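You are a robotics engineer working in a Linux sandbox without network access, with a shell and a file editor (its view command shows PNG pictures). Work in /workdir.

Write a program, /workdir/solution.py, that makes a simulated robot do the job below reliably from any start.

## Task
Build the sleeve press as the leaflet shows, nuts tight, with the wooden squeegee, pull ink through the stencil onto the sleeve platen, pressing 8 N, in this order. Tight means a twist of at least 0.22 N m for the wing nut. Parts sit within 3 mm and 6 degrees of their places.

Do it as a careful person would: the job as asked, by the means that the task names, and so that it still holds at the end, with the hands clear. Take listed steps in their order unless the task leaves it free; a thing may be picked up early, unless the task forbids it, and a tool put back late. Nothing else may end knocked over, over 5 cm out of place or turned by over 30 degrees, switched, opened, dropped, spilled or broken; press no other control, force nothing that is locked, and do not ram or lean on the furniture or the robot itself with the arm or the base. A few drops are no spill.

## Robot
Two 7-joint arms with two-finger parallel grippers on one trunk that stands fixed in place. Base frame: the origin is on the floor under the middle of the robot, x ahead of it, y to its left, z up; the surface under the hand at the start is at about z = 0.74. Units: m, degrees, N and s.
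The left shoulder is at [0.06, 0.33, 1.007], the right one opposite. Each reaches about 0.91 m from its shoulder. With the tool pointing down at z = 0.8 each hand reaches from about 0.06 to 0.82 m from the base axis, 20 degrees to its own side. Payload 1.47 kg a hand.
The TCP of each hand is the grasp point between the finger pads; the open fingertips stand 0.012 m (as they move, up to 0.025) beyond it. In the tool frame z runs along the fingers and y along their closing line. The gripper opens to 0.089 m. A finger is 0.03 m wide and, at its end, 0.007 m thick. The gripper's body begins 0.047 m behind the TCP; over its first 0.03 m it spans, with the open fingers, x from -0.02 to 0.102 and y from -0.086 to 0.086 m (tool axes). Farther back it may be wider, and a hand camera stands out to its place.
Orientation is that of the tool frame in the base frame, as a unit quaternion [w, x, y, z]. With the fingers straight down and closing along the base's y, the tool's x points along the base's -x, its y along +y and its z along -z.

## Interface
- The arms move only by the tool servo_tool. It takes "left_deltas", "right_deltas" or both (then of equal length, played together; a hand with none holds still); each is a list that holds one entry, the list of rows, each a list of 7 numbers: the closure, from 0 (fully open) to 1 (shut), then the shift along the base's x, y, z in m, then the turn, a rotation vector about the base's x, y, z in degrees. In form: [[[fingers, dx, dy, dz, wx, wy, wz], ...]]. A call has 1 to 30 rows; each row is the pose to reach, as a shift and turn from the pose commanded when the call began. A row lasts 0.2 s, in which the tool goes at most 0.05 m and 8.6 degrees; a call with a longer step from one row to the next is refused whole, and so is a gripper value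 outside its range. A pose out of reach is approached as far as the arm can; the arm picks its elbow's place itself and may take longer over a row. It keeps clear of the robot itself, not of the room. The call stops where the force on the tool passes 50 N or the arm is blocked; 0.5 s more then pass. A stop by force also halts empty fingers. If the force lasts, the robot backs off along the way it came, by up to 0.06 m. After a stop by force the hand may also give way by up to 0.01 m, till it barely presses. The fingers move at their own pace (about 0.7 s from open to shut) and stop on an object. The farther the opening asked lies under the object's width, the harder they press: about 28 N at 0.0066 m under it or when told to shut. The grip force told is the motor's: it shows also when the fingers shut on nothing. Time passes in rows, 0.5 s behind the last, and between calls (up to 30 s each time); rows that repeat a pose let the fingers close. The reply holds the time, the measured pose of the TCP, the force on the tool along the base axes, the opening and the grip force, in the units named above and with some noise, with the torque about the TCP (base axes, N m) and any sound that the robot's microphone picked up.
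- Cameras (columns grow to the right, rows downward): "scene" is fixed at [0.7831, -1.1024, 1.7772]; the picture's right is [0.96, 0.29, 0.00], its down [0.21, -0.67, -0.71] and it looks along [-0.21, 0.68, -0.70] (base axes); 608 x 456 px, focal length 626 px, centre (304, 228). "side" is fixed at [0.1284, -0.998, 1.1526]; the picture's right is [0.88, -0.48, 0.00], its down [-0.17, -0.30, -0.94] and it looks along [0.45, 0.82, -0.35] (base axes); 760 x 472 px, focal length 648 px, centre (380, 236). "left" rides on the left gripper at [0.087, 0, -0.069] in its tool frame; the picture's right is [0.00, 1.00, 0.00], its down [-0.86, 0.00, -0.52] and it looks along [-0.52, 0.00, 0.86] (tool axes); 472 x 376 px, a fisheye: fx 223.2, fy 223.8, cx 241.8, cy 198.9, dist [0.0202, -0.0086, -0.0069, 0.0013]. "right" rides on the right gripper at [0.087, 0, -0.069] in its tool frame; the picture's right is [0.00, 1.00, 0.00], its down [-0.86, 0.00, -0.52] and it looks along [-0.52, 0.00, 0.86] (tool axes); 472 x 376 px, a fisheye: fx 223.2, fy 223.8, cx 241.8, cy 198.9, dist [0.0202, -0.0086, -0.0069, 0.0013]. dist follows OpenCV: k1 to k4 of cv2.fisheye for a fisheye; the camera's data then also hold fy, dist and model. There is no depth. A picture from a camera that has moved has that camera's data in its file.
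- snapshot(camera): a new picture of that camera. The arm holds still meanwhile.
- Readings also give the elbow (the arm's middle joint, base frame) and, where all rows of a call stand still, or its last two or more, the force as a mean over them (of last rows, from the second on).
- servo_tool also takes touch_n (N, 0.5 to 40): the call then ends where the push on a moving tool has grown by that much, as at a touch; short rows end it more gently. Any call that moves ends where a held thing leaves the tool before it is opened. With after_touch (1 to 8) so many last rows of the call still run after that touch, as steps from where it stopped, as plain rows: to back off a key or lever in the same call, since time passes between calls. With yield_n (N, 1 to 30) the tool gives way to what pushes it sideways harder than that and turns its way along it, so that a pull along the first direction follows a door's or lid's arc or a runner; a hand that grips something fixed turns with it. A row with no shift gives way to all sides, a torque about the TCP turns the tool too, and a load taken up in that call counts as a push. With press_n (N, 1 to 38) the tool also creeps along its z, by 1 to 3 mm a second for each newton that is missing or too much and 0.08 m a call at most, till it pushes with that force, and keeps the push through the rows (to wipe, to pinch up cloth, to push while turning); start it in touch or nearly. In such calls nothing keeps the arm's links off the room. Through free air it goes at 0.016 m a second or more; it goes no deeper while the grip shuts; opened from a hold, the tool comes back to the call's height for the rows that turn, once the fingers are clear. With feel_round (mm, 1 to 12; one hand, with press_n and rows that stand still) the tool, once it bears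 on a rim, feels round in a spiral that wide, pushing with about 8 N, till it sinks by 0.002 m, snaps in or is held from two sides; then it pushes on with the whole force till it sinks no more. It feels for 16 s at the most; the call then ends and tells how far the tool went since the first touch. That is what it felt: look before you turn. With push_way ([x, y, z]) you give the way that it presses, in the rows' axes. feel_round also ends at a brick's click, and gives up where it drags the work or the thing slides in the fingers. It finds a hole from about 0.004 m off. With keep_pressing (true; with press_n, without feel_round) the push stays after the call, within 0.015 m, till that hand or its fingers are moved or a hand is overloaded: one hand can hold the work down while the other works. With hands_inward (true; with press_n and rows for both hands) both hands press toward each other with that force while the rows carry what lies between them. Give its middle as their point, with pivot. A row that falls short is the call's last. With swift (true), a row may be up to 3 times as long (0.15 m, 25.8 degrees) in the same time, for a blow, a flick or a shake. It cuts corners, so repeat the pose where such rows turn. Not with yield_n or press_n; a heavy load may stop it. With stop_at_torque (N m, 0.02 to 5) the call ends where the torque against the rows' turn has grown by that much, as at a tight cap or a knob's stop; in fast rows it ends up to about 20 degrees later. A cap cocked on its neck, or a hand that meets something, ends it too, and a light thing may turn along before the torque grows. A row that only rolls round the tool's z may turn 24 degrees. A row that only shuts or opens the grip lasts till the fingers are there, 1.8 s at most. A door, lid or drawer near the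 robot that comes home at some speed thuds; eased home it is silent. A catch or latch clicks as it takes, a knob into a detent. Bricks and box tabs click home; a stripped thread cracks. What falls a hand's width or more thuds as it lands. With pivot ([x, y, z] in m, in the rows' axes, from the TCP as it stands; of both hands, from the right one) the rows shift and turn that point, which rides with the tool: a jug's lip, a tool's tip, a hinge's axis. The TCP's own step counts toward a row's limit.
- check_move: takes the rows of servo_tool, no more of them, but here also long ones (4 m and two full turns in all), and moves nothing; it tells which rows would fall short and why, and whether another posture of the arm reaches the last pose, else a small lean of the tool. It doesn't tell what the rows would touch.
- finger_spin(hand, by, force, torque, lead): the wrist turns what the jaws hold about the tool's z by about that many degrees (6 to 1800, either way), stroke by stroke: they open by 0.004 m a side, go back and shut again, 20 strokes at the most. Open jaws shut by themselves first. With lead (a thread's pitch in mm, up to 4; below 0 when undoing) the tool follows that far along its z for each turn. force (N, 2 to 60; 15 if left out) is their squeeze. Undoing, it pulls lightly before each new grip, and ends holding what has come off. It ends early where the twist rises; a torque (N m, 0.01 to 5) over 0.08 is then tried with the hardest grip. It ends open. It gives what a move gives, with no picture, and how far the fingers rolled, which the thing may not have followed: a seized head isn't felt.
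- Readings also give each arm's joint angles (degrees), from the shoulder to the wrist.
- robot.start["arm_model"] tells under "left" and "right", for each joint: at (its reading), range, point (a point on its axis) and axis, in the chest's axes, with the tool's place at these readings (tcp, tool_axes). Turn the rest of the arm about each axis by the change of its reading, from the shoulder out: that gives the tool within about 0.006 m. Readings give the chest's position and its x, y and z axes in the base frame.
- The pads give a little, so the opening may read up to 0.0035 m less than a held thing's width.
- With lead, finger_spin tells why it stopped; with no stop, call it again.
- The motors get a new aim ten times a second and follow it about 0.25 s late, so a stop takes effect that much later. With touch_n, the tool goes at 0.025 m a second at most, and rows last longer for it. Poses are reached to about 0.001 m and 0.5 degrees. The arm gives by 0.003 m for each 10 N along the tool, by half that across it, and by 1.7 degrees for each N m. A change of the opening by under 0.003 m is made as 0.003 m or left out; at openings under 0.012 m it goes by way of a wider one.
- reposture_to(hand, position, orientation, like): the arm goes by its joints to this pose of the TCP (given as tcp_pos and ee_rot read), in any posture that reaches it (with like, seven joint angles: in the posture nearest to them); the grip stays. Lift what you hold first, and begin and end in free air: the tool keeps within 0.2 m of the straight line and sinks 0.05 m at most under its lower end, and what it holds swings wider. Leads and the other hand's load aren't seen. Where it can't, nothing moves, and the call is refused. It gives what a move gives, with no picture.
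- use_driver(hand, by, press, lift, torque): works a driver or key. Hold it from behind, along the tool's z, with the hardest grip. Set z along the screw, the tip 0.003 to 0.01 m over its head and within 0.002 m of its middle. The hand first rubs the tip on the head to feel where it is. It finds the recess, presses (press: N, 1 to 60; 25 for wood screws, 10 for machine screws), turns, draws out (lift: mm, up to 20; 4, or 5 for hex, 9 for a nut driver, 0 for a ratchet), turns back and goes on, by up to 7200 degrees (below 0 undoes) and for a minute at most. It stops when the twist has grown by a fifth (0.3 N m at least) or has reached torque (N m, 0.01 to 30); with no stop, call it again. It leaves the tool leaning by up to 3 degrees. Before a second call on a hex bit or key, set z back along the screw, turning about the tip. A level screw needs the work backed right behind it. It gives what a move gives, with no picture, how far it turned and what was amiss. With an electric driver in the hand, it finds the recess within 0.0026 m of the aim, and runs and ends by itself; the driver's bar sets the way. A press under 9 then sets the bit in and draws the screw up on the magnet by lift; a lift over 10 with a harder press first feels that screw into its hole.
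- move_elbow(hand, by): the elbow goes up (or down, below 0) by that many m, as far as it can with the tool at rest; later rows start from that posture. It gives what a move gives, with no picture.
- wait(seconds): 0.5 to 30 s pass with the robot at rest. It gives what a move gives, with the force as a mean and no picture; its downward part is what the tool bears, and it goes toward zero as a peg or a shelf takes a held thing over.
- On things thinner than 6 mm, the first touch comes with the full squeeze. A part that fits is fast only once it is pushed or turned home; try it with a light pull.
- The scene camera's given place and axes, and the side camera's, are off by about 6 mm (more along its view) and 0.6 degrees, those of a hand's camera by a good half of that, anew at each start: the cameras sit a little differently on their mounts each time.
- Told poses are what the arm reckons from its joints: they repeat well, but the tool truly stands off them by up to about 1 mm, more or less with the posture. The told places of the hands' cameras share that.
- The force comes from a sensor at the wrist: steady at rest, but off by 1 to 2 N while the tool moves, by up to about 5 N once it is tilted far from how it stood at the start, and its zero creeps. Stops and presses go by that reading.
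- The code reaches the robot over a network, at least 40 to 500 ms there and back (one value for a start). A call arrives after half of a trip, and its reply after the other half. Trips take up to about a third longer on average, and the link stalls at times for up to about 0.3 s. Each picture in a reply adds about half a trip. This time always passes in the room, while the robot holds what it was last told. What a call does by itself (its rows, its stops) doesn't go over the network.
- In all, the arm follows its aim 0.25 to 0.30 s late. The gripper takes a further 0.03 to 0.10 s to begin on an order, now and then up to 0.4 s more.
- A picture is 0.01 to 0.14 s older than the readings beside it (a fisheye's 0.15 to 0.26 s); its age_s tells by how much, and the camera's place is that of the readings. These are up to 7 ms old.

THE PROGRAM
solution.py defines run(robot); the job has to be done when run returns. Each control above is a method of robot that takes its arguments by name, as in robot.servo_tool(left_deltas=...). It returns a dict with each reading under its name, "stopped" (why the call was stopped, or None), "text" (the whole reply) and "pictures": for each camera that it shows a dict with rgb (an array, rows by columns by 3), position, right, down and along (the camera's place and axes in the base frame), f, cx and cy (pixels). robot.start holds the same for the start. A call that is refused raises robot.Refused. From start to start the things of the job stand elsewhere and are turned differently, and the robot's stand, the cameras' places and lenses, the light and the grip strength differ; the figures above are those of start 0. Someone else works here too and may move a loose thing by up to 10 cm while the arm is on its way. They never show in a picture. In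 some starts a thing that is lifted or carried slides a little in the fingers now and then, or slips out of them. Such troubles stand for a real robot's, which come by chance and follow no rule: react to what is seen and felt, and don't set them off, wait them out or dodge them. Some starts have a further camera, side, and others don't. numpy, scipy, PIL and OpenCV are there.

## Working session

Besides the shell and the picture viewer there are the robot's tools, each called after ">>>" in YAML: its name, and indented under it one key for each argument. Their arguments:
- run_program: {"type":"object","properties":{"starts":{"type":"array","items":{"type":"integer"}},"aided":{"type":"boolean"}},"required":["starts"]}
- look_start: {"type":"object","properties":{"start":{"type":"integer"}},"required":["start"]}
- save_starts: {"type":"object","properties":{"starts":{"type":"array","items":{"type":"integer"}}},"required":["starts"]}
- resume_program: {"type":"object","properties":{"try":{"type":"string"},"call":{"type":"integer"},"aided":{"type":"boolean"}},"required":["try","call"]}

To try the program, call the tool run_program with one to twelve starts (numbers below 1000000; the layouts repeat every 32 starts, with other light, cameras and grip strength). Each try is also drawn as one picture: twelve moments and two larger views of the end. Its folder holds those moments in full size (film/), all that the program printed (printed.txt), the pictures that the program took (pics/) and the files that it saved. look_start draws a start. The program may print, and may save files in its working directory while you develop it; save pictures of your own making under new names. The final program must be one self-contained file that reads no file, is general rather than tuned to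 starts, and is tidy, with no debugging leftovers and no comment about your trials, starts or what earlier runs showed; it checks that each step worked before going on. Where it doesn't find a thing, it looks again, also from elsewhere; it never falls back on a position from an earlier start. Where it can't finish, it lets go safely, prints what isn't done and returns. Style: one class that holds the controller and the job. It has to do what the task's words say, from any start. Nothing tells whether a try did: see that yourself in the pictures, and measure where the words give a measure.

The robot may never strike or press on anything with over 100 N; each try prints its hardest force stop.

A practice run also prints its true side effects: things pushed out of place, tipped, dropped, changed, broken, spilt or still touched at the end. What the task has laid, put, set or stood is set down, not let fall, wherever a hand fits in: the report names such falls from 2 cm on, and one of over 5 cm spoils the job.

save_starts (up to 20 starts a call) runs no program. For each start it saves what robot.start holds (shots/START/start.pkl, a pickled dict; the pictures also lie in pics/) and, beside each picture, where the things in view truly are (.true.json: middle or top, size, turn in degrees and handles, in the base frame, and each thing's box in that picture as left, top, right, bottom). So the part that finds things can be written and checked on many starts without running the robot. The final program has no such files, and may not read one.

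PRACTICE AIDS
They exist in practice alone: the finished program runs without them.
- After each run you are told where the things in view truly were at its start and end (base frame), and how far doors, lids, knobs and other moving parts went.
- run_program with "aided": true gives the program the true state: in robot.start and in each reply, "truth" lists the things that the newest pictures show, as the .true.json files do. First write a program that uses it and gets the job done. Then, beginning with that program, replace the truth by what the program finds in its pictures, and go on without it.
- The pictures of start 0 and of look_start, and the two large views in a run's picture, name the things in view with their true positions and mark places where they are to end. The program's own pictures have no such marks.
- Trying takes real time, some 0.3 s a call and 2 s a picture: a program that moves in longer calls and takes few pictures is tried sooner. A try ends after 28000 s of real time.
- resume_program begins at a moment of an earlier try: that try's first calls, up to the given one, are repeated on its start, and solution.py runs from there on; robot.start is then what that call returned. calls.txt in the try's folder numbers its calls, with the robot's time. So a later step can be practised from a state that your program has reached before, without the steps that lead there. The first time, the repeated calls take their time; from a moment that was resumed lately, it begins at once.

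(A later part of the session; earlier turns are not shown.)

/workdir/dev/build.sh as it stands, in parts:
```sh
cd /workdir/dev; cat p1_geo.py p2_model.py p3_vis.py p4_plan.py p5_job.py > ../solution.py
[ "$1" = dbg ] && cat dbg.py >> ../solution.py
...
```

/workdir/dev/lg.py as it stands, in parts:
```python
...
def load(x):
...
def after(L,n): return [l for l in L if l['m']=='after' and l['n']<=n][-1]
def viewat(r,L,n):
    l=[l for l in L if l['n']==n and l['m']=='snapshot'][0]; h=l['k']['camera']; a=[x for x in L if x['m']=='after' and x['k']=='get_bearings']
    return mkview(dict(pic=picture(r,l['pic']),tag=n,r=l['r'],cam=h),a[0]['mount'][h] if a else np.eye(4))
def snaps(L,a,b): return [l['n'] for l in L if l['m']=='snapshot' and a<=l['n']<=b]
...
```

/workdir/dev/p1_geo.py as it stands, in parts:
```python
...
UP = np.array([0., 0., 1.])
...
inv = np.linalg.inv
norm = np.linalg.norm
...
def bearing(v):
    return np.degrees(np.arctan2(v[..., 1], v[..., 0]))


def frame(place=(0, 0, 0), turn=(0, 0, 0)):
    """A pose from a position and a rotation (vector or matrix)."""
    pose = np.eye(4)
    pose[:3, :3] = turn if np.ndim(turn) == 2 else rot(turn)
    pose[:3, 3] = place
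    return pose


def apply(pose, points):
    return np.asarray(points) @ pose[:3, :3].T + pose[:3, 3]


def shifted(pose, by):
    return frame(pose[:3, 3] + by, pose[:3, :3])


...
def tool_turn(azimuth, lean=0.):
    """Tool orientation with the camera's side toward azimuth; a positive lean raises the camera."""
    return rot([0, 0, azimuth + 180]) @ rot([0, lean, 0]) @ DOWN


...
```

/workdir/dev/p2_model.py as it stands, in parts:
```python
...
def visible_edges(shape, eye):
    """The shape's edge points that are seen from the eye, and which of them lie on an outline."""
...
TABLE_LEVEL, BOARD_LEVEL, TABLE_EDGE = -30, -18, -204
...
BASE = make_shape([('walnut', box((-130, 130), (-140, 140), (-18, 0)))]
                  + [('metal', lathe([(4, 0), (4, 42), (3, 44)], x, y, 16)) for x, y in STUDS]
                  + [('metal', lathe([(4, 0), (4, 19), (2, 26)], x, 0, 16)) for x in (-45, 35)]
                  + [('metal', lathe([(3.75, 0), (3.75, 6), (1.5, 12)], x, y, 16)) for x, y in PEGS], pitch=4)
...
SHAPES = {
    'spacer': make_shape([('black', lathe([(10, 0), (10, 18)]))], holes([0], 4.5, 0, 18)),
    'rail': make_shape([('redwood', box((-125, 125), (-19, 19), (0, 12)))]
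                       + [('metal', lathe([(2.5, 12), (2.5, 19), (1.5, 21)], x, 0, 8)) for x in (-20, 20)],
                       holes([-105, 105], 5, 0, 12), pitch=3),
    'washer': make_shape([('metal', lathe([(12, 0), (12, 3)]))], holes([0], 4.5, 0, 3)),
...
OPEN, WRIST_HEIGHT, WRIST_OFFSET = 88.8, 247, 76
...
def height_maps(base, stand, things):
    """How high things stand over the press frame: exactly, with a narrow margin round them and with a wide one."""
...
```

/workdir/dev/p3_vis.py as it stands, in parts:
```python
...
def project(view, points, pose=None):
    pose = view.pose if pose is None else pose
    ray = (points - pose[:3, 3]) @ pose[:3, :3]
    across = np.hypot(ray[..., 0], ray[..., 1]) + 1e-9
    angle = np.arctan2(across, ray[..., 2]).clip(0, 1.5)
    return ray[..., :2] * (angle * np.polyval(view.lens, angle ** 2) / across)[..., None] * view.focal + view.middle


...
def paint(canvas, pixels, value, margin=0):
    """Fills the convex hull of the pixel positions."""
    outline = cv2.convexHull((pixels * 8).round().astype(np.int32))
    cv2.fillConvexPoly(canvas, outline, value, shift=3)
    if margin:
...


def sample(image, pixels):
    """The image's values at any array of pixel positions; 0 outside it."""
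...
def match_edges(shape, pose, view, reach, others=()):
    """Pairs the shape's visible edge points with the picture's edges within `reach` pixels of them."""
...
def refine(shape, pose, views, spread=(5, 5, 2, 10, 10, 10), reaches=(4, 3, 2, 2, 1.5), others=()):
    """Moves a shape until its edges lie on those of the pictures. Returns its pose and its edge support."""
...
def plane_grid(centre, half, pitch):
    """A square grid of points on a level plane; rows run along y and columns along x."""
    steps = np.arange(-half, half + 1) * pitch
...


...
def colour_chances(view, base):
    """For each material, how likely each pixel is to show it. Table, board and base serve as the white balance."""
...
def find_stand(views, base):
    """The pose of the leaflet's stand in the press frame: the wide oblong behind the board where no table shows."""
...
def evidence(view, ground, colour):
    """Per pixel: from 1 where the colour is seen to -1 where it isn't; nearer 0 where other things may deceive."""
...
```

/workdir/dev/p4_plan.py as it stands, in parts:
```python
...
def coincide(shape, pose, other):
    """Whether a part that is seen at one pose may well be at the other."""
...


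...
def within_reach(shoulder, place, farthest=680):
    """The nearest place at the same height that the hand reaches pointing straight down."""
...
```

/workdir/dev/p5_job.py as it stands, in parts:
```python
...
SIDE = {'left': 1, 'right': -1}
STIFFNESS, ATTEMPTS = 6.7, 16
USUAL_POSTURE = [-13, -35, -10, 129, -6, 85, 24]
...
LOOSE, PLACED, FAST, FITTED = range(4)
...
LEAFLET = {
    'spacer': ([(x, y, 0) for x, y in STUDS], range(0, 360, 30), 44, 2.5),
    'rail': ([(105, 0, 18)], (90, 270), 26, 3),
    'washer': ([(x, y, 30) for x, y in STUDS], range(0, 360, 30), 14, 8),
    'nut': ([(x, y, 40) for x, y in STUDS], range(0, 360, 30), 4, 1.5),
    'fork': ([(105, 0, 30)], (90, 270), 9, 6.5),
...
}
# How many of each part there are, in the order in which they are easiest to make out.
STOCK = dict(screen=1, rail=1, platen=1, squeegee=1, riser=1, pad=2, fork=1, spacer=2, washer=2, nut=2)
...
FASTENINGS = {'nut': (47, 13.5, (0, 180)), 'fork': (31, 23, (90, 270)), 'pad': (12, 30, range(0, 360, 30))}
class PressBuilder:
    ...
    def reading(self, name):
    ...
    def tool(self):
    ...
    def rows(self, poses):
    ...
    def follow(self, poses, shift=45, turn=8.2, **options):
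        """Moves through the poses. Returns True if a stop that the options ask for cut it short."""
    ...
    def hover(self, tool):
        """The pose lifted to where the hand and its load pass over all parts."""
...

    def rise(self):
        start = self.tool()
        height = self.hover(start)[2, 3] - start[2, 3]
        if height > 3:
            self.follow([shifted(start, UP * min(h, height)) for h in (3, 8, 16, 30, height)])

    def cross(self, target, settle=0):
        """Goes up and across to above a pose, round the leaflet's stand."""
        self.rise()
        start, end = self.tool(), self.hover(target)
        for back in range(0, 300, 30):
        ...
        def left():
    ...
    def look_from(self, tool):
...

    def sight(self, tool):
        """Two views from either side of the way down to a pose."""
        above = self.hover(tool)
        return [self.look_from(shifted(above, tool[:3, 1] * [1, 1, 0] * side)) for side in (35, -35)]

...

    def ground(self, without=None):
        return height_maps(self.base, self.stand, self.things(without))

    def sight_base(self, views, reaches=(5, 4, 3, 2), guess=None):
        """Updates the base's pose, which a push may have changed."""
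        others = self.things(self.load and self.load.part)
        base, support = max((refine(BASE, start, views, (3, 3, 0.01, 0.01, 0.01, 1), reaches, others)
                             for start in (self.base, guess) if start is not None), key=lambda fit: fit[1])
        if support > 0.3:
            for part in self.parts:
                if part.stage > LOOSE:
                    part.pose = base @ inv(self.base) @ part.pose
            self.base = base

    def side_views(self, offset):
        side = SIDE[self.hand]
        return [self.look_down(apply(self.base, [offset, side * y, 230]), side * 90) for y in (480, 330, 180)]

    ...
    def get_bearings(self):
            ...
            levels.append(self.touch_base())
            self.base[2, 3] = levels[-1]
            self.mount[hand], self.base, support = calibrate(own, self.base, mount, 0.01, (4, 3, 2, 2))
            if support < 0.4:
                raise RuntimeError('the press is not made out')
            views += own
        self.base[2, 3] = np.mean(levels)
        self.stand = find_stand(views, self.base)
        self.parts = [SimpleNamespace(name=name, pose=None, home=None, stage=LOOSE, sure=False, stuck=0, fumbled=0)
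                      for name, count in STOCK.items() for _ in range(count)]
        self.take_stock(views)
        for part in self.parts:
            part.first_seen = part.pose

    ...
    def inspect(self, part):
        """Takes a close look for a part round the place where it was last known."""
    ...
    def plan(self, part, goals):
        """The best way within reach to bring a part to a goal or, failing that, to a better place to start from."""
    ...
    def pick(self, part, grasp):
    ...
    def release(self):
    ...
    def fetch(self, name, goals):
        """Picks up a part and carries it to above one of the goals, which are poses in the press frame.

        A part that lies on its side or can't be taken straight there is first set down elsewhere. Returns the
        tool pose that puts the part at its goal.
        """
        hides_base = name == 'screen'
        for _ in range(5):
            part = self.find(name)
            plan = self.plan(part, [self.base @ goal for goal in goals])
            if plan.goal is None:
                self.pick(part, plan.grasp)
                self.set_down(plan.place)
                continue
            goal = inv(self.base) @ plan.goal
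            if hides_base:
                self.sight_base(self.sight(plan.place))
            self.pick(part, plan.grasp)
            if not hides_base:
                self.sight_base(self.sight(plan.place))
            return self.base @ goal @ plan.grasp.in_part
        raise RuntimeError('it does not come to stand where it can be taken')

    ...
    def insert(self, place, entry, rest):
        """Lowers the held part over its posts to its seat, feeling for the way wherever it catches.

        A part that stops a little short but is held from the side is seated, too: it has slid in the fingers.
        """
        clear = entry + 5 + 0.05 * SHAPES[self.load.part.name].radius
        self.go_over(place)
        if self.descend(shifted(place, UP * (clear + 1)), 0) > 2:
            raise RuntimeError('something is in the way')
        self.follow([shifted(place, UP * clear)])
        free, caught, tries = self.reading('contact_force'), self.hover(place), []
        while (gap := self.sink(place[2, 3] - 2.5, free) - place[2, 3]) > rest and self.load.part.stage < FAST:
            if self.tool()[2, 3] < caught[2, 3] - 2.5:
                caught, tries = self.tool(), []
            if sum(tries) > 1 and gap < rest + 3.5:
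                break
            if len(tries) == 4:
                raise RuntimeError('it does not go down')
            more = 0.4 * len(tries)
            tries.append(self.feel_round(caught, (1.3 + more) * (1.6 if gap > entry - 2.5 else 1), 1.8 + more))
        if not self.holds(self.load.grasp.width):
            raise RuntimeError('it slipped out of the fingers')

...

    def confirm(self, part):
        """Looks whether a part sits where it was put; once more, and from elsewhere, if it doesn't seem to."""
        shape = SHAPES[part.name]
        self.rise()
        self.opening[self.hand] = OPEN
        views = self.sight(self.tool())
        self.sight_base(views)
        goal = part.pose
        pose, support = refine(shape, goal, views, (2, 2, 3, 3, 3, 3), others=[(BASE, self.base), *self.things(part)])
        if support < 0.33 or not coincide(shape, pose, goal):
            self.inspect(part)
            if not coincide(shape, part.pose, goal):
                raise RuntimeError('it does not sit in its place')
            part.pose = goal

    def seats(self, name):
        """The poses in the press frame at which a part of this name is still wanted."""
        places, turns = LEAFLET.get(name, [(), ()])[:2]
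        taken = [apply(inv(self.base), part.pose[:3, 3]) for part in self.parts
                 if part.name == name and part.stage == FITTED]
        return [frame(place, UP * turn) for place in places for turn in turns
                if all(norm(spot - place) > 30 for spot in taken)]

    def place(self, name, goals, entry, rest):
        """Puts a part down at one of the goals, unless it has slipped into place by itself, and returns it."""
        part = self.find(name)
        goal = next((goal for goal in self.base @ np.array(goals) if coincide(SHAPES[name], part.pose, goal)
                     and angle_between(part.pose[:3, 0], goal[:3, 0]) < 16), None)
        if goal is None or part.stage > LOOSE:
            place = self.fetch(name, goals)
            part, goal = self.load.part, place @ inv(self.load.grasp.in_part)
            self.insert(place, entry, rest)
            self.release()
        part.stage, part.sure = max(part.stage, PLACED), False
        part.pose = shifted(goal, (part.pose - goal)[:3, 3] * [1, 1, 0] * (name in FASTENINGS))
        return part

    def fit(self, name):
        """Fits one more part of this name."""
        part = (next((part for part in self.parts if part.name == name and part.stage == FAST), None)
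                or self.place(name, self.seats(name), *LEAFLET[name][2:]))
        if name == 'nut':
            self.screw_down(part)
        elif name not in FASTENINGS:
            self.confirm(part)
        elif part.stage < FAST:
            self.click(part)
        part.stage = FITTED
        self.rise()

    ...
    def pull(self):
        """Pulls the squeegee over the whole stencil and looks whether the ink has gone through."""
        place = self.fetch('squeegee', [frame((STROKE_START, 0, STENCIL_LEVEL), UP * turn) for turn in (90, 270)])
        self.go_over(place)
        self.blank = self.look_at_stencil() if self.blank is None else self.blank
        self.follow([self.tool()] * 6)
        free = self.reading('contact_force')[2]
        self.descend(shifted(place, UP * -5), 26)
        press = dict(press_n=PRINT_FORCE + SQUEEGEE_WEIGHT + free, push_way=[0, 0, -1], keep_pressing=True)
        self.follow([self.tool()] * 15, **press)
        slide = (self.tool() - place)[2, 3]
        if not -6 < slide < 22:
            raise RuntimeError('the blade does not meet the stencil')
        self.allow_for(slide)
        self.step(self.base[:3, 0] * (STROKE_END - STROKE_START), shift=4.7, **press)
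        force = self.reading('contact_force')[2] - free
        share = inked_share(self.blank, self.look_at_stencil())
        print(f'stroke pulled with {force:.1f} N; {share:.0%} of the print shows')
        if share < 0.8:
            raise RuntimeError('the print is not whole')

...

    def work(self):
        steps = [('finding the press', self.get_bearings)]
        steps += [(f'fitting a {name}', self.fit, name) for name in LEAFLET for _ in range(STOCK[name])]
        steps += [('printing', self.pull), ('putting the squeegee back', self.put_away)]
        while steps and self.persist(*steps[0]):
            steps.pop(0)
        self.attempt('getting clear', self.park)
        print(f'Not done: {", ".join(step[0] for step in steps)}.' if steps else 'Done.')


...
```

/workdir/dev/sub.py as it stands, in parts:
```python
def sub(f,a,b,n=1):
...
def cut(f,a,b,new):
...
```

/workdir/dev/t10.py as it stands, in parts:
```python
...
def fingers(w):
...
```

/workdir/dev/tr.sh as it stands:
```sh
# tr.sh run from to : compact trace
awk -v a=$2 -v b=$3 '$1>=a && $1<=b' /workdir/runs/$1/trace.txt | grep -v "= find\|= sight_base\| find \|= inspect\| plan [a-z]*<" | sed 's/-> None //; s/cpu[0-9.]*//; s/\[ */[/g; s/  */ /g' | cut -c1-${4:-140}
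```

```bash
cd /workdir/dev; cat > t77.py <<'EOF'
# can fetch's two views tell a seated part from an absent one?
from lg import *
import sys
BEN={'rail':['spacer'],'washer':['rail'],'nut':['washer','rail'],'platen':['riser'],'pad':['platen'],'screen':['platen'],'squeegee':['screen']}
out=[]
for d in sorted(glob.glob('/workdir/runs/039_*')+glob.glob('/workdir/runs/04[01]_*'))[int(sys.argv[1])::2]:
    if d[-3:] in('616','603'): continue
    r,L=load(d.split('/')[-1]); A=[l for l in L if l['m']=='after']
    for i,a in enumerate(A):
        if a['k']!='sight_base': continue
        nxt=[x for x in A[i+1:i+8] if x['k'] in('grip','confirm','survey','come_over')][:1]
        name=a['load'][0] if a['load'] else 'screen' if nxt and nxt[0]['k']=='grip' and sum(p['stage']==3 for p in a['parts'])==12 and not any(p['name']=='screen' and p['stage'] for p in a['parts']) else None
        if not name: continue
        V=[viewat(r,L,n) for n in snaps(L,0,a['n'])[-2:]]; B=a['base']
        if a['load']:
            pts=apply(inv(a['load'][1]),SHAPES[name].edge)
            for v in V: paint(v.usable,project(v,apply(v.tool,pts)),0,4)
        mid=(V[0].tool[:3,3]+V[1].tool[:3,3])/2
        fitted=[p for p in a['parts'] if p['stage']==3]
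        def test(nm,pose,me,kind):
            oth=[(BASE,B)]+[(SHAPES[p['name']],p['pose']) for p in fitted if p is not me]; sh=SHAPES[nm]
            P,s=refine(sh,pose,V,(2,2,3,3,3,3),others=oth)
            cnt=sum(match_edges(sh,pose,v,2,oth).outline.sum() for v in V); tot=sum(visible_edges(sh,apply(inv(pose),v.pose[:3,3]))[1].sum() for v in V)
            T=[np.array(t['centre'])*1e3 for v in V for t in v.truth if t['name'].endswith(nm)]
            out.append((kind,name,nm,d[-3:],a['n'],s,bool(coincide(sh,P,pose)),int(cnt),int(tot),norm((pose[:3,3]-mid)[:2]),min([norm(t-apply(pose,sh.centre)) for t in T] or [-1])))
        for p in fitted:
            if p['name'] in BEN.get(name,[]): test(p['name'],p['pose'],p,'pos')
        if name in('spacer','rail','washer','riser','platen','screen'):
            for pl in LEAFLET[name][0]:
                pose=B@frame(pl,UP*LEAFLET[name][1][0])
                if all(norm(p['pose'][:3,3]-pose[:3,3])>20 for p in fitted if p['name']==name): test(name,pose,None,'neg')
pickle.dump(out,open(f'/tmp/ben{sys.argv[1]}.pkl','wb'))
EOF
(python3 t77.py 0 & python3 t77.py 1; wait); cat > t77b.py <<'EOF'
import pickle,numpy as np
o=pickle.load(open('/tmp/ben0.pkl','rb'))+pickle.load(open('/tmp/ben1.pkl','rb')); G={}
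for x in o: G.setdefault((*x[:3],'far' if x[9]>160 else 'near'),[]).append(x)
for k,v in sorted(G.items()):
    q=lambda i,r=2:np.percentile([x[i] for x in v],[0,10,50,90,100]).round(r).tolist()
    print(k,len(v),'sup',q(5),'coinc %.2f'%np.mean([x[6] for x in v]),'cnt',q(7,0),'pass %.2f'%np.mean([x[6] and x[5]>.33 for x in v]))
EOF
python3 t77b.py
```

```text
('neg', 'platen', 'platen', 'near') 32 sup [0.07, 0.07, 0.1, 0.16, 0.19] coinc 1.00 cnt [93.0, 143.0, 158.0, 162.0, 164.0] pass 0.00
('neg', 'rail', 'rail', 'near') 34 sup [0.11, 0.13, 0.19, 0.29, 0.48] coinc 0.91 cnt [111.0, 118.0, 134.0, 141.0, 150.0] pass 0.03
('neg', 'riser', 'riser', 'near') 32 sup [0.04, 0.05, 0.08, 0.15, 0.17] coinc 1.00 cnt [131.0, 133.0, 139.0, 144.0, 148.0] pass 0.00
('neg', 'screen', 'screen', 'near') 34 sup [0.15, 0.17, 0.2, 0.23, 0.26] coinc 0.71 cnt [557.0, 573.0, 584.0, 626.0, 645.0] pass 0.00
('neg', 'spacer', 'spacer', 'far') 35 sup [0.1, 0.13, 0.17, 0.24, 0.35] coinc 1.00 cnt [22.0, 102.0, 103.0, 103.0, 104.0] pass 0.03
('neg', 'spacer', 'spacer', 'near') 67 sup [0.07, 0.09, 0.13, 0.18, 0.22] coinc 1.00 cnt [46.0, 102.0, 103.0, 104.0, 104.0] pass 0.00
('neg', 'washer', 'washer', 'far') 32 sup [0.0, 0.16, 0.3, 0.45, 0.46] coinc 1.00 cnt [0.0, 104.0, 122.0, 122.0, 122.0] pass 0.34
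('neg', 'washer', 'washer', 'near') 64 sup [0.07, 0.11, 0.21, 0.27, 0.3] coinc 1.00 cnt [97.0, 104.0, 127.0, 136.0, 136.0] pass 0.00
('pos', 'nut', 'rail', 'near') 64 sup [0.5, 0.63, 0.75, 0.83, 0.86] coinc 0.98 cnt [170.0, 206.0, 398.0, 427.0, 431.0] pass 0.98
('pos', 'nut', 'washer', 'far') 64 sup [0.0, 0.0, 0.64, 0.84, 0.96] coinc 1.00 cnt [0.0, 0.0, 91.0, 122.0, 122.0] pass 0.72
('pos', 'nut', 'washer', 'near') 64 sup [0.67, 0.72, 0.75, 0.81, 0.92] coinc 1.00 cnt [97.0, 136.0, 136.0, 136.0, 136.0] pass 1.00
('pos', 'pad', 'platen', 'near') 66 sup [0.12, 0.5, 0.62, 0.71, 0.83] coinc 0.98 cnt [102.0, 223.0, 260.0, 273.0, 385.0] pass 0.91
('pos', 'platen', 'riser', 'near') 32 sup [0.0, 0.0, 0.0, 0.98, 0.98] coinc 1.00 cnt [0.0, 0.0, 0.0, 34.0, 36.0] pass 0.28
('pos', 'rail', 'spacer', 'near') 68 sup [0.0, 0.0, 0.14, 0.69, 0.82] coinc 1.00 cnt [0.0, 0.0, 7.0, 29.0, 43.0] pass 0.46
('pos', 'screen', 'platen', 'near') 34 sup [0.2, 0.5, 0.62, 0.67, 0.7] coinc 1.00 cnt [367.0, 370.0, 406.0, 414.0, 415.0] pass 0.97
('pos', 'squeegee', 'screen', 'far') 9 sup [0.0, 0.0, 0.66, 0.73, 0.77] coinc 1.00 cnt [0.0, 0.0, 245.0, 370.0, 378.0] pass 0.78
('pos', 'squeegee', 'screen', 'near') 40 sup [0.52, 0.54, 0.59, 0.68, 0.72] coinc 1.00 cnt [583.0, 634.0, 642.0, 646.0, 651.0] pass 1.00
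('pos', 'washer', 'rail', 'near') 64 sup [0.52, 0.65, 0.77, 0.84, 0.87] coinc 1.00 cnt [195.0, 289.0, 398.0, 408.0, 414.0] pass 1.00
```

```bash
cd /workdir/dev; python3 - <<'EOF'
from lg import *
G={}
for d in sorted(glob.glob('/workdir/runs/039_*')+glob.glob('/workdir/runs/04[01]_*')+glob.glob('/workdir/runs/03[56]_*')):
    r,L=load(d.split('/')[-1]); cur=None
    for l in L:
        if l['m']=='after': cur=l['load'] and l['load'][0]; last=l['k']
        elif l['m']=='servo_tool':
            h=[k for k in l['k'] if k.endswith('deltas')][0]; rows=np.array(l['k'][h][0]); h=h[:-7]
            if len(rows)>=5 and abs(rows[:,1:3]).max()<1e-6 and abs(rows[0,3]-.003)<1e-6 and l['r'][h+'_grip_force']>5:
                w=round(l['r'][h+'_width']*1e3); G.setdefault(cur or 'w%d'%(w//8*8),[]).append((l['r'][h+'_contact_force'][2],d[-3:],l['n']))
for k,v in G.items(): v.sort(); print(k,len(v),v[:3],'med',v[len(v)//2][0],'max',v[-1][0])
EOF
```

```text
w0 235 [(-1.4, '484', 477), (-1.4, '593', 509), (-1.3, '470', 313)] med -0.2 max 1.0
w16 354 [(-3.6, '637', 1185), (-3.5, '587', 787), (-3.4, '521', 901)] med -0.4 max 0.9
w32 249 [(-1.7, '470', 194), (-1.7, '497', 146), (-1.7, '593', 208)] med -0.4 max 1.2
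w24 307 [(-2.1, '473', 736), (-2.0, '521', 840), (-2.0, '521', 861)] med -0.3 max 2.0
w8 52 [(-1.2, '513', 461), (-1.2, '595', 467), (-1.0, '631', 480)] med -0.2 max 1.7
w56 120 [(-2.3, '637', 1030), (-1.6, '483', 671), (-1.4, '471', 912)] med -0.5 max 1.5
pad 5 [(-0.8, '467', 947), (-0.4, '610', 788), (-0.3, '594', 765)] med -0.3 max -0.2
squeegee 140 [(-2.3, '637', 1228), (-2.2, '521', 944), (-2.2, '587', 827)] med -0.7 max 0.6
rail 6 [(-13.8, '616', 220), (-1.1, '472', 168), (-1.0, '486', 187)] med -1.0 max -0.3
w48 1 [(-1.7, '513', 722)] med -1.7 max -1.7
spacer 3 [(-0.6, '520', 123), (-0.6, '593', 109), (-0.2, '524', 109)] med -0.6 max -0.2
screen 1 [(-3.0, '579', 926)] med -3.0 max -3.0
fork 1 [(-0.9, '605', 583)] med -0.9 max -0.9
```

```bash
cd /workdir/dev; for i in 1 2 3 4 5; do f=$(ls p${i}_*.py); cp $f bak_${f%.py}_041.txt; done; cat sub.py; python3 - <<'EOF'
from sub import *
f='p5_job.py'
sub(f,"""# How many of each part there are,""","""# What each part goes on or over. That lies loose, so it may have been moved since it was fitted.
BENEATH = dict(rail='spacer', washer='rail', nut='washer', platen='riser', pad='platen', screen='platen',
               squeegee='screen')
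# How many of each part there are,""")
sub(f,"STIFFNESS, ATTEMPTS = 6.7, 16","STIFFNESS, HEAVIEST_LOAD, ATTEMPTS = 6.7, 6.5, 16")
sub(f,"""    def rise(self):
        start = self.tool()
""","""    def rise(self):
        \"\"\"Goes straight up and clear. A load that turns out to be caught on something is lowered again and left.\"\"\"
        start = self.tool()
""")
sub(f,"""for h in (3, 8, 16, 30, height)])
""","""for h in (3, 8, 16, 30, height)])
            if self.load and (pull := -self.reading('contact_force')[2]) > HEAVIEST_LOAD:
                self.follow([start], shift=4, touch_n=min(pull + 4, 40))
                self.release()
                raise RuntimeError('it is caught')
""")
cut(f,"    def sight(self, tool):","    def ground(self",'''    def sight(self, tool, sides=(35, -35)):
        """Views from either side of the way down to a pose."""
        above = self.hover(tool)
        return [self.look_from(shifted(above, tool[:3, 1] * [1, 1, 0] * side)) for side in sides]

    def things(self, without=None):
        """The shapes and poses of the parts that are known to lie somewhere."""
        return [(SHAPES[part.name], part.pose) for part in self.parts
                if part.pose is not None and part is not without and part is not (self.load and self.load.part)]

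''')
sub(f,"""        others = self.things(self.load and self.load.part)
        base, support = max((refine(BASE, start, views, (3, 3, 0.01, 0.01, 0.01, 1), reaches, others)
""","""        base, support = max((refine(BASE, start, views, (3, 3, 0.01, 0.01, 0.01, 1), reaches, self.things())
""")
sub(f,"""    def side_views(self, offset):""",'''    def shows(self, part, views, if_hidden=False):
        """Whether the views show a part where it is thought to be."""
        shape, others = SHAPES[part.name], [(BASE, self.base), *self.things(part)]
        if sum(match_edges(shape, part.pose, view, 2, others).outline.sum() for view in views) < 30:
            return if_hidden
        pose, support = refine(shape, part.pose, views, (2, 2, 3, 3, 3, 3), others=others)
        return support > 0.33 and coincide(shape, pose, part.pose)

    def review(self, name, place):
        """Looks at the press before a part goes on: where the base stands, and whether what is beneath is in place."""
        past_load = 80 * np.sign(place[:3, 1] @ (self.shoulder[self.hand] - place[:3, 3]))
        views = self.sight(place, [past_load] * (name in ('rail', 'platen')) + [35, -35])
        self.sight_base(views[-2:])
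        for part in self.parts:
            if (part.name == BENEATH.get(name) and norm((part.pose - place)[:2, 3]) < 195 and not part.doubted
                    and not self.shows(part, views, if_hidden=True)):
                part.stage, part.sure, part.doubted = PLACED, False, True
                raise RuntimeError(f'the {part.name} seems to have been moved')

    def side_views(self, offset):''')
sub(f,"""        self.parts = [SimpleNamespace(name=name, pose=None, home=None, stage=LOOSE, sure=False, stuck=0, fumbled=0)
                      for name, count in STOCK.items() for _ in range(count)]
""","""        self.parts = [SimpleNamespace(name=name, pose=None, home=None, stage=LOOSE, sure=False, doubted=False, stuck=0,
                                      fumbled=0) for name, count in STOCK.items() for _ in range(count)]
""")
sub(f,"""            if hides_base:
                self.sight_base(self.sight(plan.place))
            self.pick(part, plan.grasp)
            if not hides_base:
                self.sight_base(self.sight(plan.place))
""","""            if hides_base:
                self.opening[self.hand] = OPEN
                self.review(name, plan.place)
            self.pick(part, plan.grasp)
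            if not hides_base:
                self.review(name, plan.place)
""")
sub(f,"""            if sum(tries) > 1 and gap < rest + 3.5:
                break
""","""            if (sum(tries) > 1 and gap < rest + 3.5) or (len(tries) == 4 and gap < entry / 3):
                break
""")
sub(f,"""        A part that stops a little short but is held from the side is seated, too: it has slid in the fingers.
""","""        A part that stops a little short but is held from the side, or is most of the way down, is seated, too: it has
        slid or turned in the fingers.
""")
cut(f,"    def confirm(self, part):","    def seats(self",'''    def confirm(self, part):
        """Looks whether a part sits where it was put; once more, and from elsewhere, if it doesn't seem to."""
        self.rise()
        self.opening[self.hand] = OPEN
        views = self.sight(self.tool())
        self.sight_base(views)
        if not self.shows(part, views):
            goal = part.pose
            self.inspect(part)
            if not coincide(SHAPES[part.name], part.pose, goal):
                raise RuntimeError('it does not sit in its place')
            part.pose = goal

''')
sub(f,"""        if goal is None or part.stage > LOOSE:""","""        if goal is None or (part.stage > LOOSE and name in FASTENINGS):""")
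sub(f,'''unless it has slipped into place by itself, and returns it."""''','''unless it is there already, and returns it."""''')
sub(f,'''    def fit(self, name):
        """Fits one more part of this name."""
''','''    def restore(self, name):
        """Sees to it that what a part is to go on is in place, if that is in doubt."""
        while any(part.name == BENEATH.get(name) and part.stage < FITTED for part in self.parts):
            self.fit(BENEATH[name])

    def fit(self, name):
        """Fits one more part of this name."""
        self.restore(name)
''')
sub(f,'''        place = self.fetch('squeegee', [frame((STROKE''','''        self.restore('squeegee')
        place = self.fetch('squeegee', [frame((STROKE''')
sub(f,'''    def work(self):''','''    def look_over(self):
        """Makes sure at the end that the screen still lies in its place."""
        self.restore('squeegee')
        self.opening[self.hand] = OPEN
        middle = within_reach(self.shoulder[self.hand], self.base[:3, 3], 610)
        self.review('squeegee', frame(middle, tool_turn(bearing(middle - self.shoulder[self.hand]))))

    def work(self):''')
sub(f,"""('putting the squeegee back', self.put_away)]""","""('putting the squeegee back', self.put_away), ('checking', self.look_over)]""")
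EOF
grep -n "def place" -A16 p5_job.py; awk 'length>120' p*_*.py
```

```text
def sub(f,a,b,n=1):
    s=open(f).read(); assert s.count(a)==n,(f,a,s.count(a)); open(f,'w').write(s.replace(a,b))
def cut(f,a,b,new):
    s=open(f).read(); i=s.index(a); j=s.index(b,i); open(f,'w').write(s[:i]+new+s[j:])
768:    def place(self, name, goals, entry, rest):
769-        """Puts a part down at one of the goals, unless it is there already, and returns it."""
770-        part = self.find(name)
771-        goal = next((goal for goal in self.base @ np.array(goals) if coincide(SHAPES[name], part.pose, goal)
772-                     and angle_between(part.pose[:3, 0], goal[:3, 0]) < 16), None)
773-        if goal is None or (part.stage > LOOSE and name in FASTENINGS):
774-            place = self.fetch(name, goals)
775-            part, goal = self.load.part, place @ inv(self.load.grasp.in_part)
776-            self.insert(place, entry, rest)
777-            self.release()
778-        part.stage, part.sure = max(part.stage, PLACED), False
779-        part.pose = shifted(goal, (part.pose - goal)[:3, 3] * [1, 1, 0] * (name in FASTENINGS))
780-        return part
781-
782-    def restore(self, name):
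783-        """Sees to it that what a part is to go on is in place, if that is in doubt."""
784-        while any(part.name == BENEATH.get(name) and part.stage < FITTED for part in self.parts):
```

```bash
cd /workdir/dev; sed -i 's/STIFFNESS, HEAVIEST_LOAD, ATTEMPTS = 6.7, 6.5, 16/STIFFNESS, HEAVIEST_LOAD, ATTEMPTS = 6.7, 8, 16/' p5_job.py; bash tr.sh 041_start637 440 1560 150 | grep "SETB\|DROP\|locate nut\|survey$\|comb\| pick nut\|screw_down\|nudge" | cut -c1-150 | awk '!/\[\]/' | head -70; python3 - <<'EOF'
from lg import *
r,L=load('041_start637'); B=after(L,100)['base']; last=None
for l in L:
    if l['m']=='snapshot':
        T=sorted((apply(inv(B),np.array(t['centre'])*1e3).round(-0).astype(int).tolist(),t['tilt']) for t in l['r']['truth'] if 'nut' in t['name'])
        if len(T)==2 and (last is None or abs(np.array([t[0] for t in T])-last).max()>8): print(l['n'],l['r']['time'],T); last=np.array([t[0] for t in T])
EOF
```

```text
 452.1 #261 DROP nut <182.6 -115.6 19.4|0>
 455.1 #263 SETBACK nut DROP
 462.9 #269 locate nut ['<-2.5 -238.0 -17.8|2> 0.11+0.28', '<-180.5 -388.0 -6.8|86> 0.00+0.33', '<-166.1 -414.4 -24.8|64> 0.03+0.29']
 462.9 #269 SETBACK nut it is not where it was
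 472.0 #275 locate nut ['<-153.7 -464.3 -22.1|82> 0.81+0.66', '<-169.4 -571.5 -29.8|1> 0.11+0.11']
 472.0 #276 pick nut<-153.7 -464.3 -22.1|82> t82 grasp(right w10 l-14 g0)
 511.7 #298 locate nut ['<-34.2 -307.1 -10.0|89> 0.89+0.54', '<14.1 -242.7 -17.7|2> 0.12+0.22']
 511.7 #299 pick nut<-34.2 -307.1 -10.0|89> t89 grasp(right w38 l0 g1)
 552.2 #320 locate nut ['<-36.8 -283.5 -18.0|0> 0.69+0.72']
 552.2 #321 pick nut<-36.8 -283.5 -18.0|0> t0 grasp(right w3 l7 g0)
 567.9 #330 SETBACK nut stopped in row 6 (right hand): the held thing left the tool; the commanded pose is now the measured one
 569.1 #331 survey
 598.0 #348 locate nut ['<-38.5 -282.8 -17.8|1> 0.61+0.80', '<-22.1 213.1 -17.5|4> 0.29+0.24', '<-68.7 243.7 2.3|1> 0.09+0.41']
 629.7 #355 locate nut ['<-38.7 -282.3 -17.8|1> 0.68+0.72', '<9.8 -241.2 2.2|3> 0.14+0.22']
 629.7 #356 pick nut<-38.7 -282.3 -17.8|1> t1 grasp(right w3 l0 g0)
 648.1 #366 SETBACK nut stopped in row 5 (right hand): the held thing left the tool; the commanded pose is now the measured one
 654.6 #373 locate nut ['<183.2 -114.6 -29.7|2> 0.59+0.62', '<20.5 -223.7 -5.8|1> 0.56+0.63', '<204.5 -216.0 -21.8|89> 0.42+0.40']
 661.9 #379 locate nut ['<20.4 -224.1 -5.9|1> 0.57+0.70']
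 661.9 #380 pick nut<20.4 -224.1 -5.9|1> t1 grasp(right w3 l0 g0)
 688.6 #399 screw_down nut<105.0 -105.6 40.0|0> t0
 841.4 #483 survey
 870.5 #500 locate nut ['<201.5 -123.3 -22.0|89> 0.40+0.54', '<236.8 539.7 -18.2|61> 0.41+0.42', '<203.0 -209.3 -21.7|88> 0.20+0.53']
 904.0 #507 locate nut ['<205.7 -205.1 -9.1|4> 0.57+0.36', '<211.1 -101.6 -28.1|14> 0.55+0.38', '<213.5 -1.5 -29.7|2> 0.45+0.44']
 904.0 #507 SETBACK nut it is not where it was
 904.0 #507 survey
 936.7 #524 locate nut ['<-177.3 -584.1 -18.2|61> 0.37+0.34', '<136.2 401.3 -17.8|2> 0.00+0.63', '<-29.5 220.0 -9.8|88> 0.32+0.22']
 936.7 #524 comb nut?
 964.6 #530 locate nut ['<104.0 109.0 0.0|0> 0.00+0.00']
 972.2 #536 locate nut ['<-30.2 213.1 -10.0|89> 0.18+0.34', '<-63.3 221.8 20.4|88> 0.25+0.23', '<186.6 154.4 2.0|0> 0.00+0.14']
 987.8 #548 locate nut ['<-78.2 251.7 -9.7|88> 0.31+0.32', '<-219.9 218.9 68.7|61> 0.00+0.29', '<-61.3 265.9 20.4|88> 0.00+0.27']
1002.3 #555 locate nut ['<103.5 -103.4 30.1|1> 0.11+0.86', '<102.8 -91.9 0.0|0> 0.21+0.00']
1012.6 #562 locate nut ['<-71.0 243.4 2.4|2> 0.16+0.45', '<-16.9 223.3 2.5|2> 0.11+0.44', '<129.0 333.0 -18.2|61> 0.00+0.18']
1037.0 #576 locate nut ['<-74.8 229.5 2.2|4> 0.22+0.34', '<-18.7 215.2 -17.5|3> 0.21+0.33', '<-151.8 207.2 -3.4|67> 0.00+0.39']
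1051.5 #583 locate nut ['<-4.4 -242.4 2.3|5> 0.07+0.22']
1061.2 #590 locate nut ['<147.1 356.8 2.4|7> 0.03+0.60', '<135.1 389.6 -10.0|0> 0.00+0.52', '<-3.7 521.9 -29.8|2> 0.04+0.15']
1072.1 #597 locate nut ['<-177.8 -430.8 -20.9|87> 0.03+0.27', '<-173.6 -274.9 -25.6|34> 0.02+0.33', '<-173.1 -373.2 -34.3|30> 0.03+0.30']
1088.2 #604 locate nut ['<-144.9 449.4 -29.1|7> 0.02+0.25', '<-163.5 430.9 -9.5|2> 0.00+0.24', '<-186.6 437.7 -6.6|60> 0.00+0.20']
1105.4 #617 locate nut ['<-160.3 -441.5 -17.5|26> 0.01+0.34', '<-177.3 -397.0 -17.1|57> 0.02+0.27', '<-168.3 -354.9 -6.4|63> 0.00+0.23']
1105.4 #617 !! comb it is not to be seen
1105.4 #617 SETBACK nut it is not to be seen
1105.4 #617 survey
1139.6 #634 locate nut ['<197.1 -112.2 -21.7|88> 0.58+0.53', '<-73.2 238.3 -17.9|1> 0.26+0.39', '<-18.7 216.7 -17.2|6> 0.30+0.33']
1177.4 #641 locate nut ['<202.2 -166.1 -9.9|2> 0.49+0.49', '<205.0 -203.7 -9.0|4> 0.57+0.36', '<210.6 -100.5 -28.2|13> 0.54+0.37']
1177.4 #641 SETBACK nut it is not where it was
1177.4 #641 survey
1210.7 #658 locate nut ['<182.1 -115.1 -21.6|87> 0.68+0.48', '<-73.5 235.6 -17.9|1> 0.30+0.39', '<-18.7 215.1 -17.0|7> 0.31+0.32']
1210.7 #658 survey
1266.5 #675 locate nut ['<202.1 -124.0 -21.7|88> 0.49+0.51', '<-19.6 214.0 -17.4|4> 0.28+0.34', '<-76.4 236.9 -17.9|1> 0.37+0.22']
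1266.5 #675 comb nut?
1327.1 #696 locate nut ['<-17.2 224.4 2.7|2> 0.26+0.31', '<-188.8 224.9 -9.8|2> 0.05+0.51', '<-170.2 218.6 -17.9|1> 0.07+0.37']
1336.6 #702 locate nut ['<184.3 -118.5 -29.9|1> 0.51+0.84', '<209.9 -52.7 -9.9|1> 0.18+0.42', '<210.8 -17.6 -18.2|61> 0.15+0.32']
1350.9 #709 locate nut ['<202.2 -165.7 -9.8|1> 0.48+0.50', '<211.3 -98.9 -27.9|15> 0.55+0.38', '<216.5 4.7 -13.8|11> 0.60+0.45']
1350.9 #709 SETBACK nut it is not where it was
1350.9 #709 survey
1385.7 #726 locate nut ['<200.8 -110.8 -22.0|90> 0.38+0.52', '<-20.3 213.8 -17.6|3> 0.24+0.41', '<-47.2 237.1 -17.3|5> 0.33+0.30']
1385.7 #726 comb nut?
1418.9 #738 locate nut ['<-16.4 225.4 3.2|4> 0.25+0.38', '<-76.7 253.0 -9.2|85> 0.22+0.38', '<11.7 176.5 32.0|0> 0.00+0.46']
1430.6 #744 locate nut ['<170.9 3.4 -34.8|16> 0.02+0.45', '<136.8 115.4 2.1|2> 0.00+0.21', '<189.8 -45.3 -18.0|0> 0.00+0.16']
1439.6 #750 locate nut ['<-30.6 209.6 -9.6|88> 0.13+0.57', '<-58.1 222.1 20.8|86> 0.28+0.25']
1465.4 #764 locate nut ['<-28.7 214.2 -10.0|90> 0.23+0.32', '<-75.8 232.5 -17.8|1> 0.26+0.25', '<-184.1 263.7 -6.3|60> 0.00+0.28']
1479.8 #771 locate nut ['<182.6 -115.3 -29.9|1> 0.57+0.68', '<102.5 -104.4 30.2|1> 0.10+0.78', '<97.8 -100.2 0.0|0> 0.15+0.00']
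1486.4 #777 locate nut ['<182.7 -115.3 -29.9|1> 0.61+0.65', '<202.0 -169.9 -9.8|2> 0.48+0.52', '<215.1 -20.0 -15.5|25> 0.60+0.50']
1486.4 #778 pick nut<182.7 -115.3 -29.9|1> t1 grasp(right w38 l0 g0)
1504.4 #785 SETBACK nut something is in the way of the fingers
1515.2 #792 locate nut ['<182.5 -115.1 -29.9|1> 0.67+0.74', '<204.5 -147.5 -9.9|8> 0.50+0.51', '<204.9 -203.7 -9.8|1> 0.54+0.39']
1515.2 #793 pick nut<182.5 -115.1 -29.9|1> t1 grasp(right w38 l7 g1)
1553.7 #813 screw_down nut<104.6 105.4 40.0|0> t0
3 8.7 [([-147, -458, -20], 77), ([-85, -279, -10], 90)]
244 425.0 [([-147, -458, -20], 78), ([-102, -280, -8], 0)]
265 459.6 [([-147, -458, -20], 78), ([183, -117, -20], 0)]
294 508.1 [([-37, -298, -10], 90), ([183, -117, -20], 0)]
316 548.5 [([-37, -284, -8], 0), ([183, -117, -20], 0)]
369 651.0 [([20, -226, 4], 0), ([183, -117, -20], 0)]
391 678.1 [([106, -142, 82], 1), ([183, -117, -20], 0)]
393 679.7 [([104, -71, 82], 1), ([183, -117, -20], 0)]
485 846.6 [([104, -106, 43], 0), ([183, -117, -20], 0)]
805 1543.6 [([104, -106, 43], 0), ([142, 105, 86], 1)]
807 1545.2 [([72, 105, 85], 1), ([104, -106, 43], 0)]
900 1715.1 [([105, -105, 43], 0), ([105, 105, 43], 0)]
```

```bash
cd /workdir/dev; cat > t78.py <<'EOF'
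from lg import *
import sys
r,L=load(sys.argv[1]); a=[l for l in L if l['m']=='after' and l['k']=='get_bearings'][0]; B=a['base']
st=find_stand([viewat(r,L,n) for n in snaps(L,0,a['n'])][2:],B); print(apply(st,[[-97,y,0] for y in (-210,0,210)]).round())
g=height_maps(B,st,[]); rows=[]
for n in snaps(L,int(sys.argv[2]),int(sys.argv[3])):
    v=viewat(r,L,n); e=evidence(v,g,'metal'); im=v.image[...,::-1].clip(0,255).astype('uint8').copy()
    for p in project(v,apply(B@st,[[-97,y,0] for y in range(-210,211,10)])): cv2.circle(im,tuple(p.astype(int)),1,(0,0,255),-1)
    rows.append(np.vstack([im,cv2.cvtColor(((e+1)*127).astype('uint8'),cv2.COLOR_GRAY2BGR)]))
cv2.imwrite('/workdir/view/a.png',np.hstack(rows[:3]))
EOF
python3 t78.py 041_start637 501 507
```

```text
[[ 206. -214.  -30.]
 [ 213.   -5.  -30.]
 [ 220.  205.  -30.]]
```

View /workdir/view/a.png

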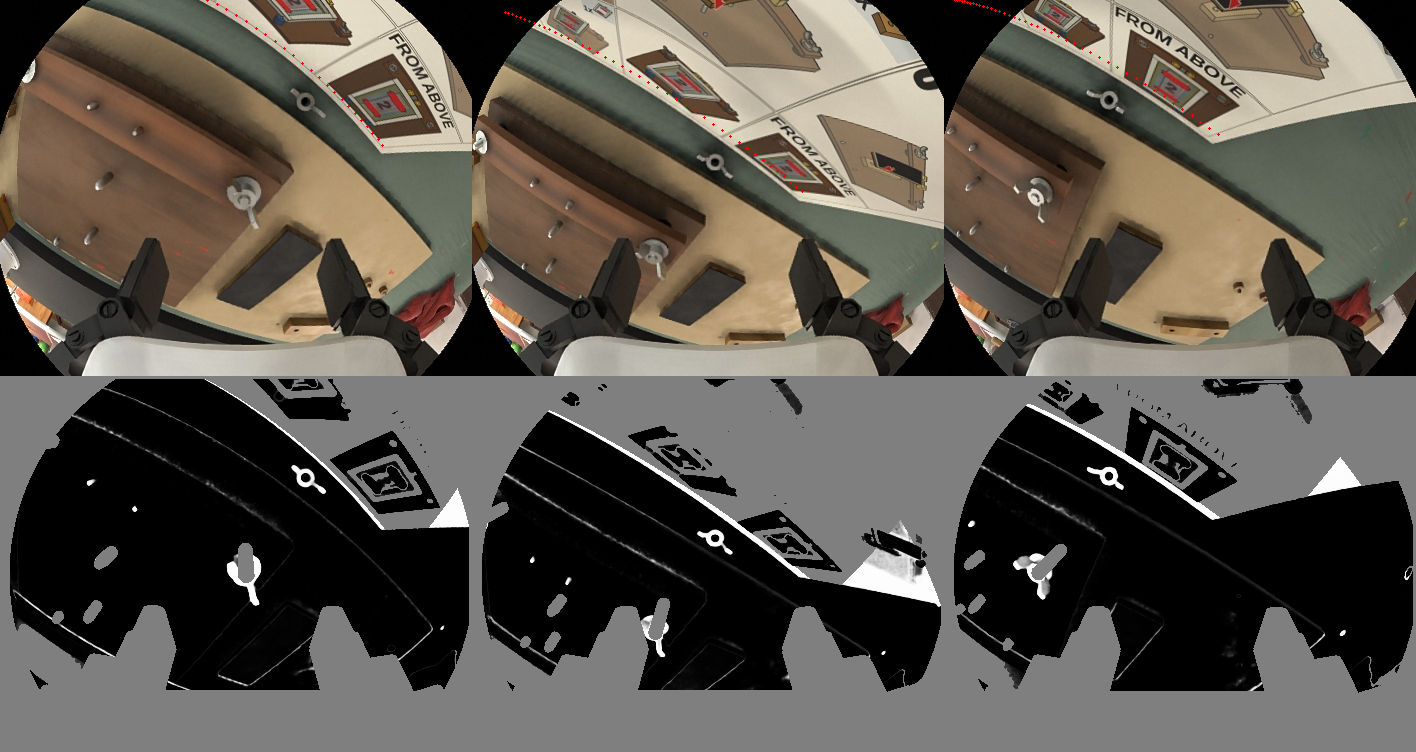

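```bash
cd /workdir/dev; cat > t79.py <<'EOF'
# table evidence for find_stand, cached; truth of the leaflet
from lg import *
import sys
out={}
for d in sorted(glob.glob('/workdir/runs/039_*')+glob.glob('/workdir/runs/04[01]_*'))[int(sys.argv[1])::2]:
    r,L=load(d.split('/')[-1]); a=[l for l in L if l['m']=='after' and l['k']=='get_bearings'][0]; B=a['base']
    V=[viewat(r,L,n) for n in snaps(L,0,a['n'])][2:]; st=find_stand(V,B)
    T=[t for l in L if l['m']=='snapshot' for t in l['r']['truth'] if 'leaflet' in t['name']][:1]
    grid=plane_grid(np.array([310.,0,TABLE_LEVEL]),200,2); P=apply(B,grid)
    tab=[sample(colour_chances(v,B)['table'],project(v,P)).astype('float16') for v in V]; use=[sample(v.usable,project(v,P))>0 for v in V]
    out[d[-3:]]=dict(B=B,st=st,T=T,tab=np.array(tab),use=np.array(use),eyes=np.array([apply(inv(B),v.pose[:3,3]) for v in V]))
    print(d[-3:],st[:2,3].round(),round(bearing(st[:3,0])),[(apply(inv(B),np.array(t['centre'])*1e3).round(1).tolist(),t['size'],t['yaw']) for t in T],flush=True)
pickle.dump(out,open(f'/tmp/st{sys.argv[1]}.pkl','wb'))
EOF
(python3 t79.py 0 >/tmp/o0 & python3 t79.py 1 >/tmp/o1; wait); cat /tmp/o0 /tmp/o1 | cut -c1-120
```

```text
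513 [322.  -4.] -10 [([317.6, -1.1, 103.5], [0.42, 0.193, 0.265], -100.0)]
521 [326. -84.] 0 [([320.5, -83.6, 102.8], [0.42, 0.193, 0.265], -90.0)]
524 [326. -60.] 12 [([322.1, -62.6, 103.2], [0.42, 0.193, 0.265], -79.0)]
538 [330.  48.] 12 [([323.2, 47.1, 102.8], [0.42, 0.193, 0.265], -78.0)]
542 [318.  48.] -4 [([312.9, 49.6, 102.9], [0.42, 0.193, 0.265], -94.0)]
545 [322.  -4.] -10 [([317.7, -1.8, 103.3], [0.42, 0.193, 0.265], -100.0)]
578 [302. -96.] -4 [([294.4, -97.8, 103.2], [0.42, 0.193, 0.265], -94.0)]
581 [326.  20.] 4 [([322.1, 18.1, 103.2], [0.42, 0.193, 0.265], -87.0)]
587 [330.  48.] 12 [([325.0, 46.6, 103.1], [0.42, 0.193, 0.265], -79.0)]
593 [326. -60.] 8 [([322.0, -58.6, 103.4], [0.42, 0.193, 0.265], -82.0)]
595 [338.   0.] -6 [([334.8, -1.1, 103.0], [0.42, 0.193, 0.265], -96.0)]
603 [334.  24.] 6 []
608 [306.  36.] -4 [([299.0, 35.2, 103.3], [0.42, 0.193, 0.265], -94.0)]
613 [326.  20.] 4 [([322.2, 17.2, 102.4], [0.42, 0.193, 0.265], -87.0)]
619 [330.  48.] 12 [([324.0, 46.5, 103.1], [0.42, 0.193, 0.265], -79.0)]
627 [338.  -4.] -6 [([334.0, -1.5, 103.4], [0.42, 0.193, 0.265], -96.0)]
635 [334.  24.] 6 [([330.4, 23.6, 103.2], [0.42, 0.193, 0.265], -84.0)]
520 [322.   4.] -8 [([315.8, 4.6, 103.4], [0.42, 0.193, 0.265], -98.0)]
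523 [334.  48.] 12 [([326.8, 46.9, 103.7], [0.42, 0.193, 0.265], -79.0)]
535 [298.  48.] 2 [([290.1, 48.4, 103.2], [0.42, 0.193, 0.265], -87.0)]
541 [310.  -8.] -2 [([302.5, -9.6, 103.2], [0.42, 0.193, 0.265], -93.0)]
543 [318.  12.] 6 [([312.0, 12.7, 103.1], [0.42, 0.193, 0.265], -83.0)]
553 [326. -84.] 0 [([321.2, -83.6, 103.2], [0.42, 0.193, 0.265], -90.0)]
579 [322.  20.] 4 [([315.5, 21.3, 103.0], [0.42, 0.193, 0.265], -85.0)]
585 [330. -84.] 0 [([320.3, -83.4, 102.9], [0.42, 0.193, 0.265], -90.0)]
588 [326. -64.] 10 [([321.1, -62.1, 102.7], [0.42, 0.193, 0.265], -79.0)]
594 [330. -12.] 4 [([324.5, -13.7, 103.0], [0.42, 0.193, 0.265], -86.0)]
597 [322. -20.] -8 [([315.6, -21.0, 103.2], [0.42, 0.193, 0.265], -99.0)]
605 [310.  -8.] -2 [([304.2, -10.7, 103.4], [0.42, 0.193, 0.265], -93.0)]
610 [302. -96.] -4 [([295.9, -96.3, 102.8], [0.42, 0.193, 0.265], -94.0)]
616 [322.   8.] -8 [([315.7, 5.0, 103.1], [0.42, 0.193, 0.265], -98.0)]
622 [306.  96.] -6 [([300.2, 94.2, 102.7], [0.42, 0.193, 0.265], -95.0)]
631 [294.  48.] 2 [([289.8, 47.8, 103.2], [0.42, 0.193, 0.265], -87.0)]
637 [310.  -8.] -2 [([302.9, -9.1, 103.0], [0.42, 0.193, 0.265], -93.0)]
```

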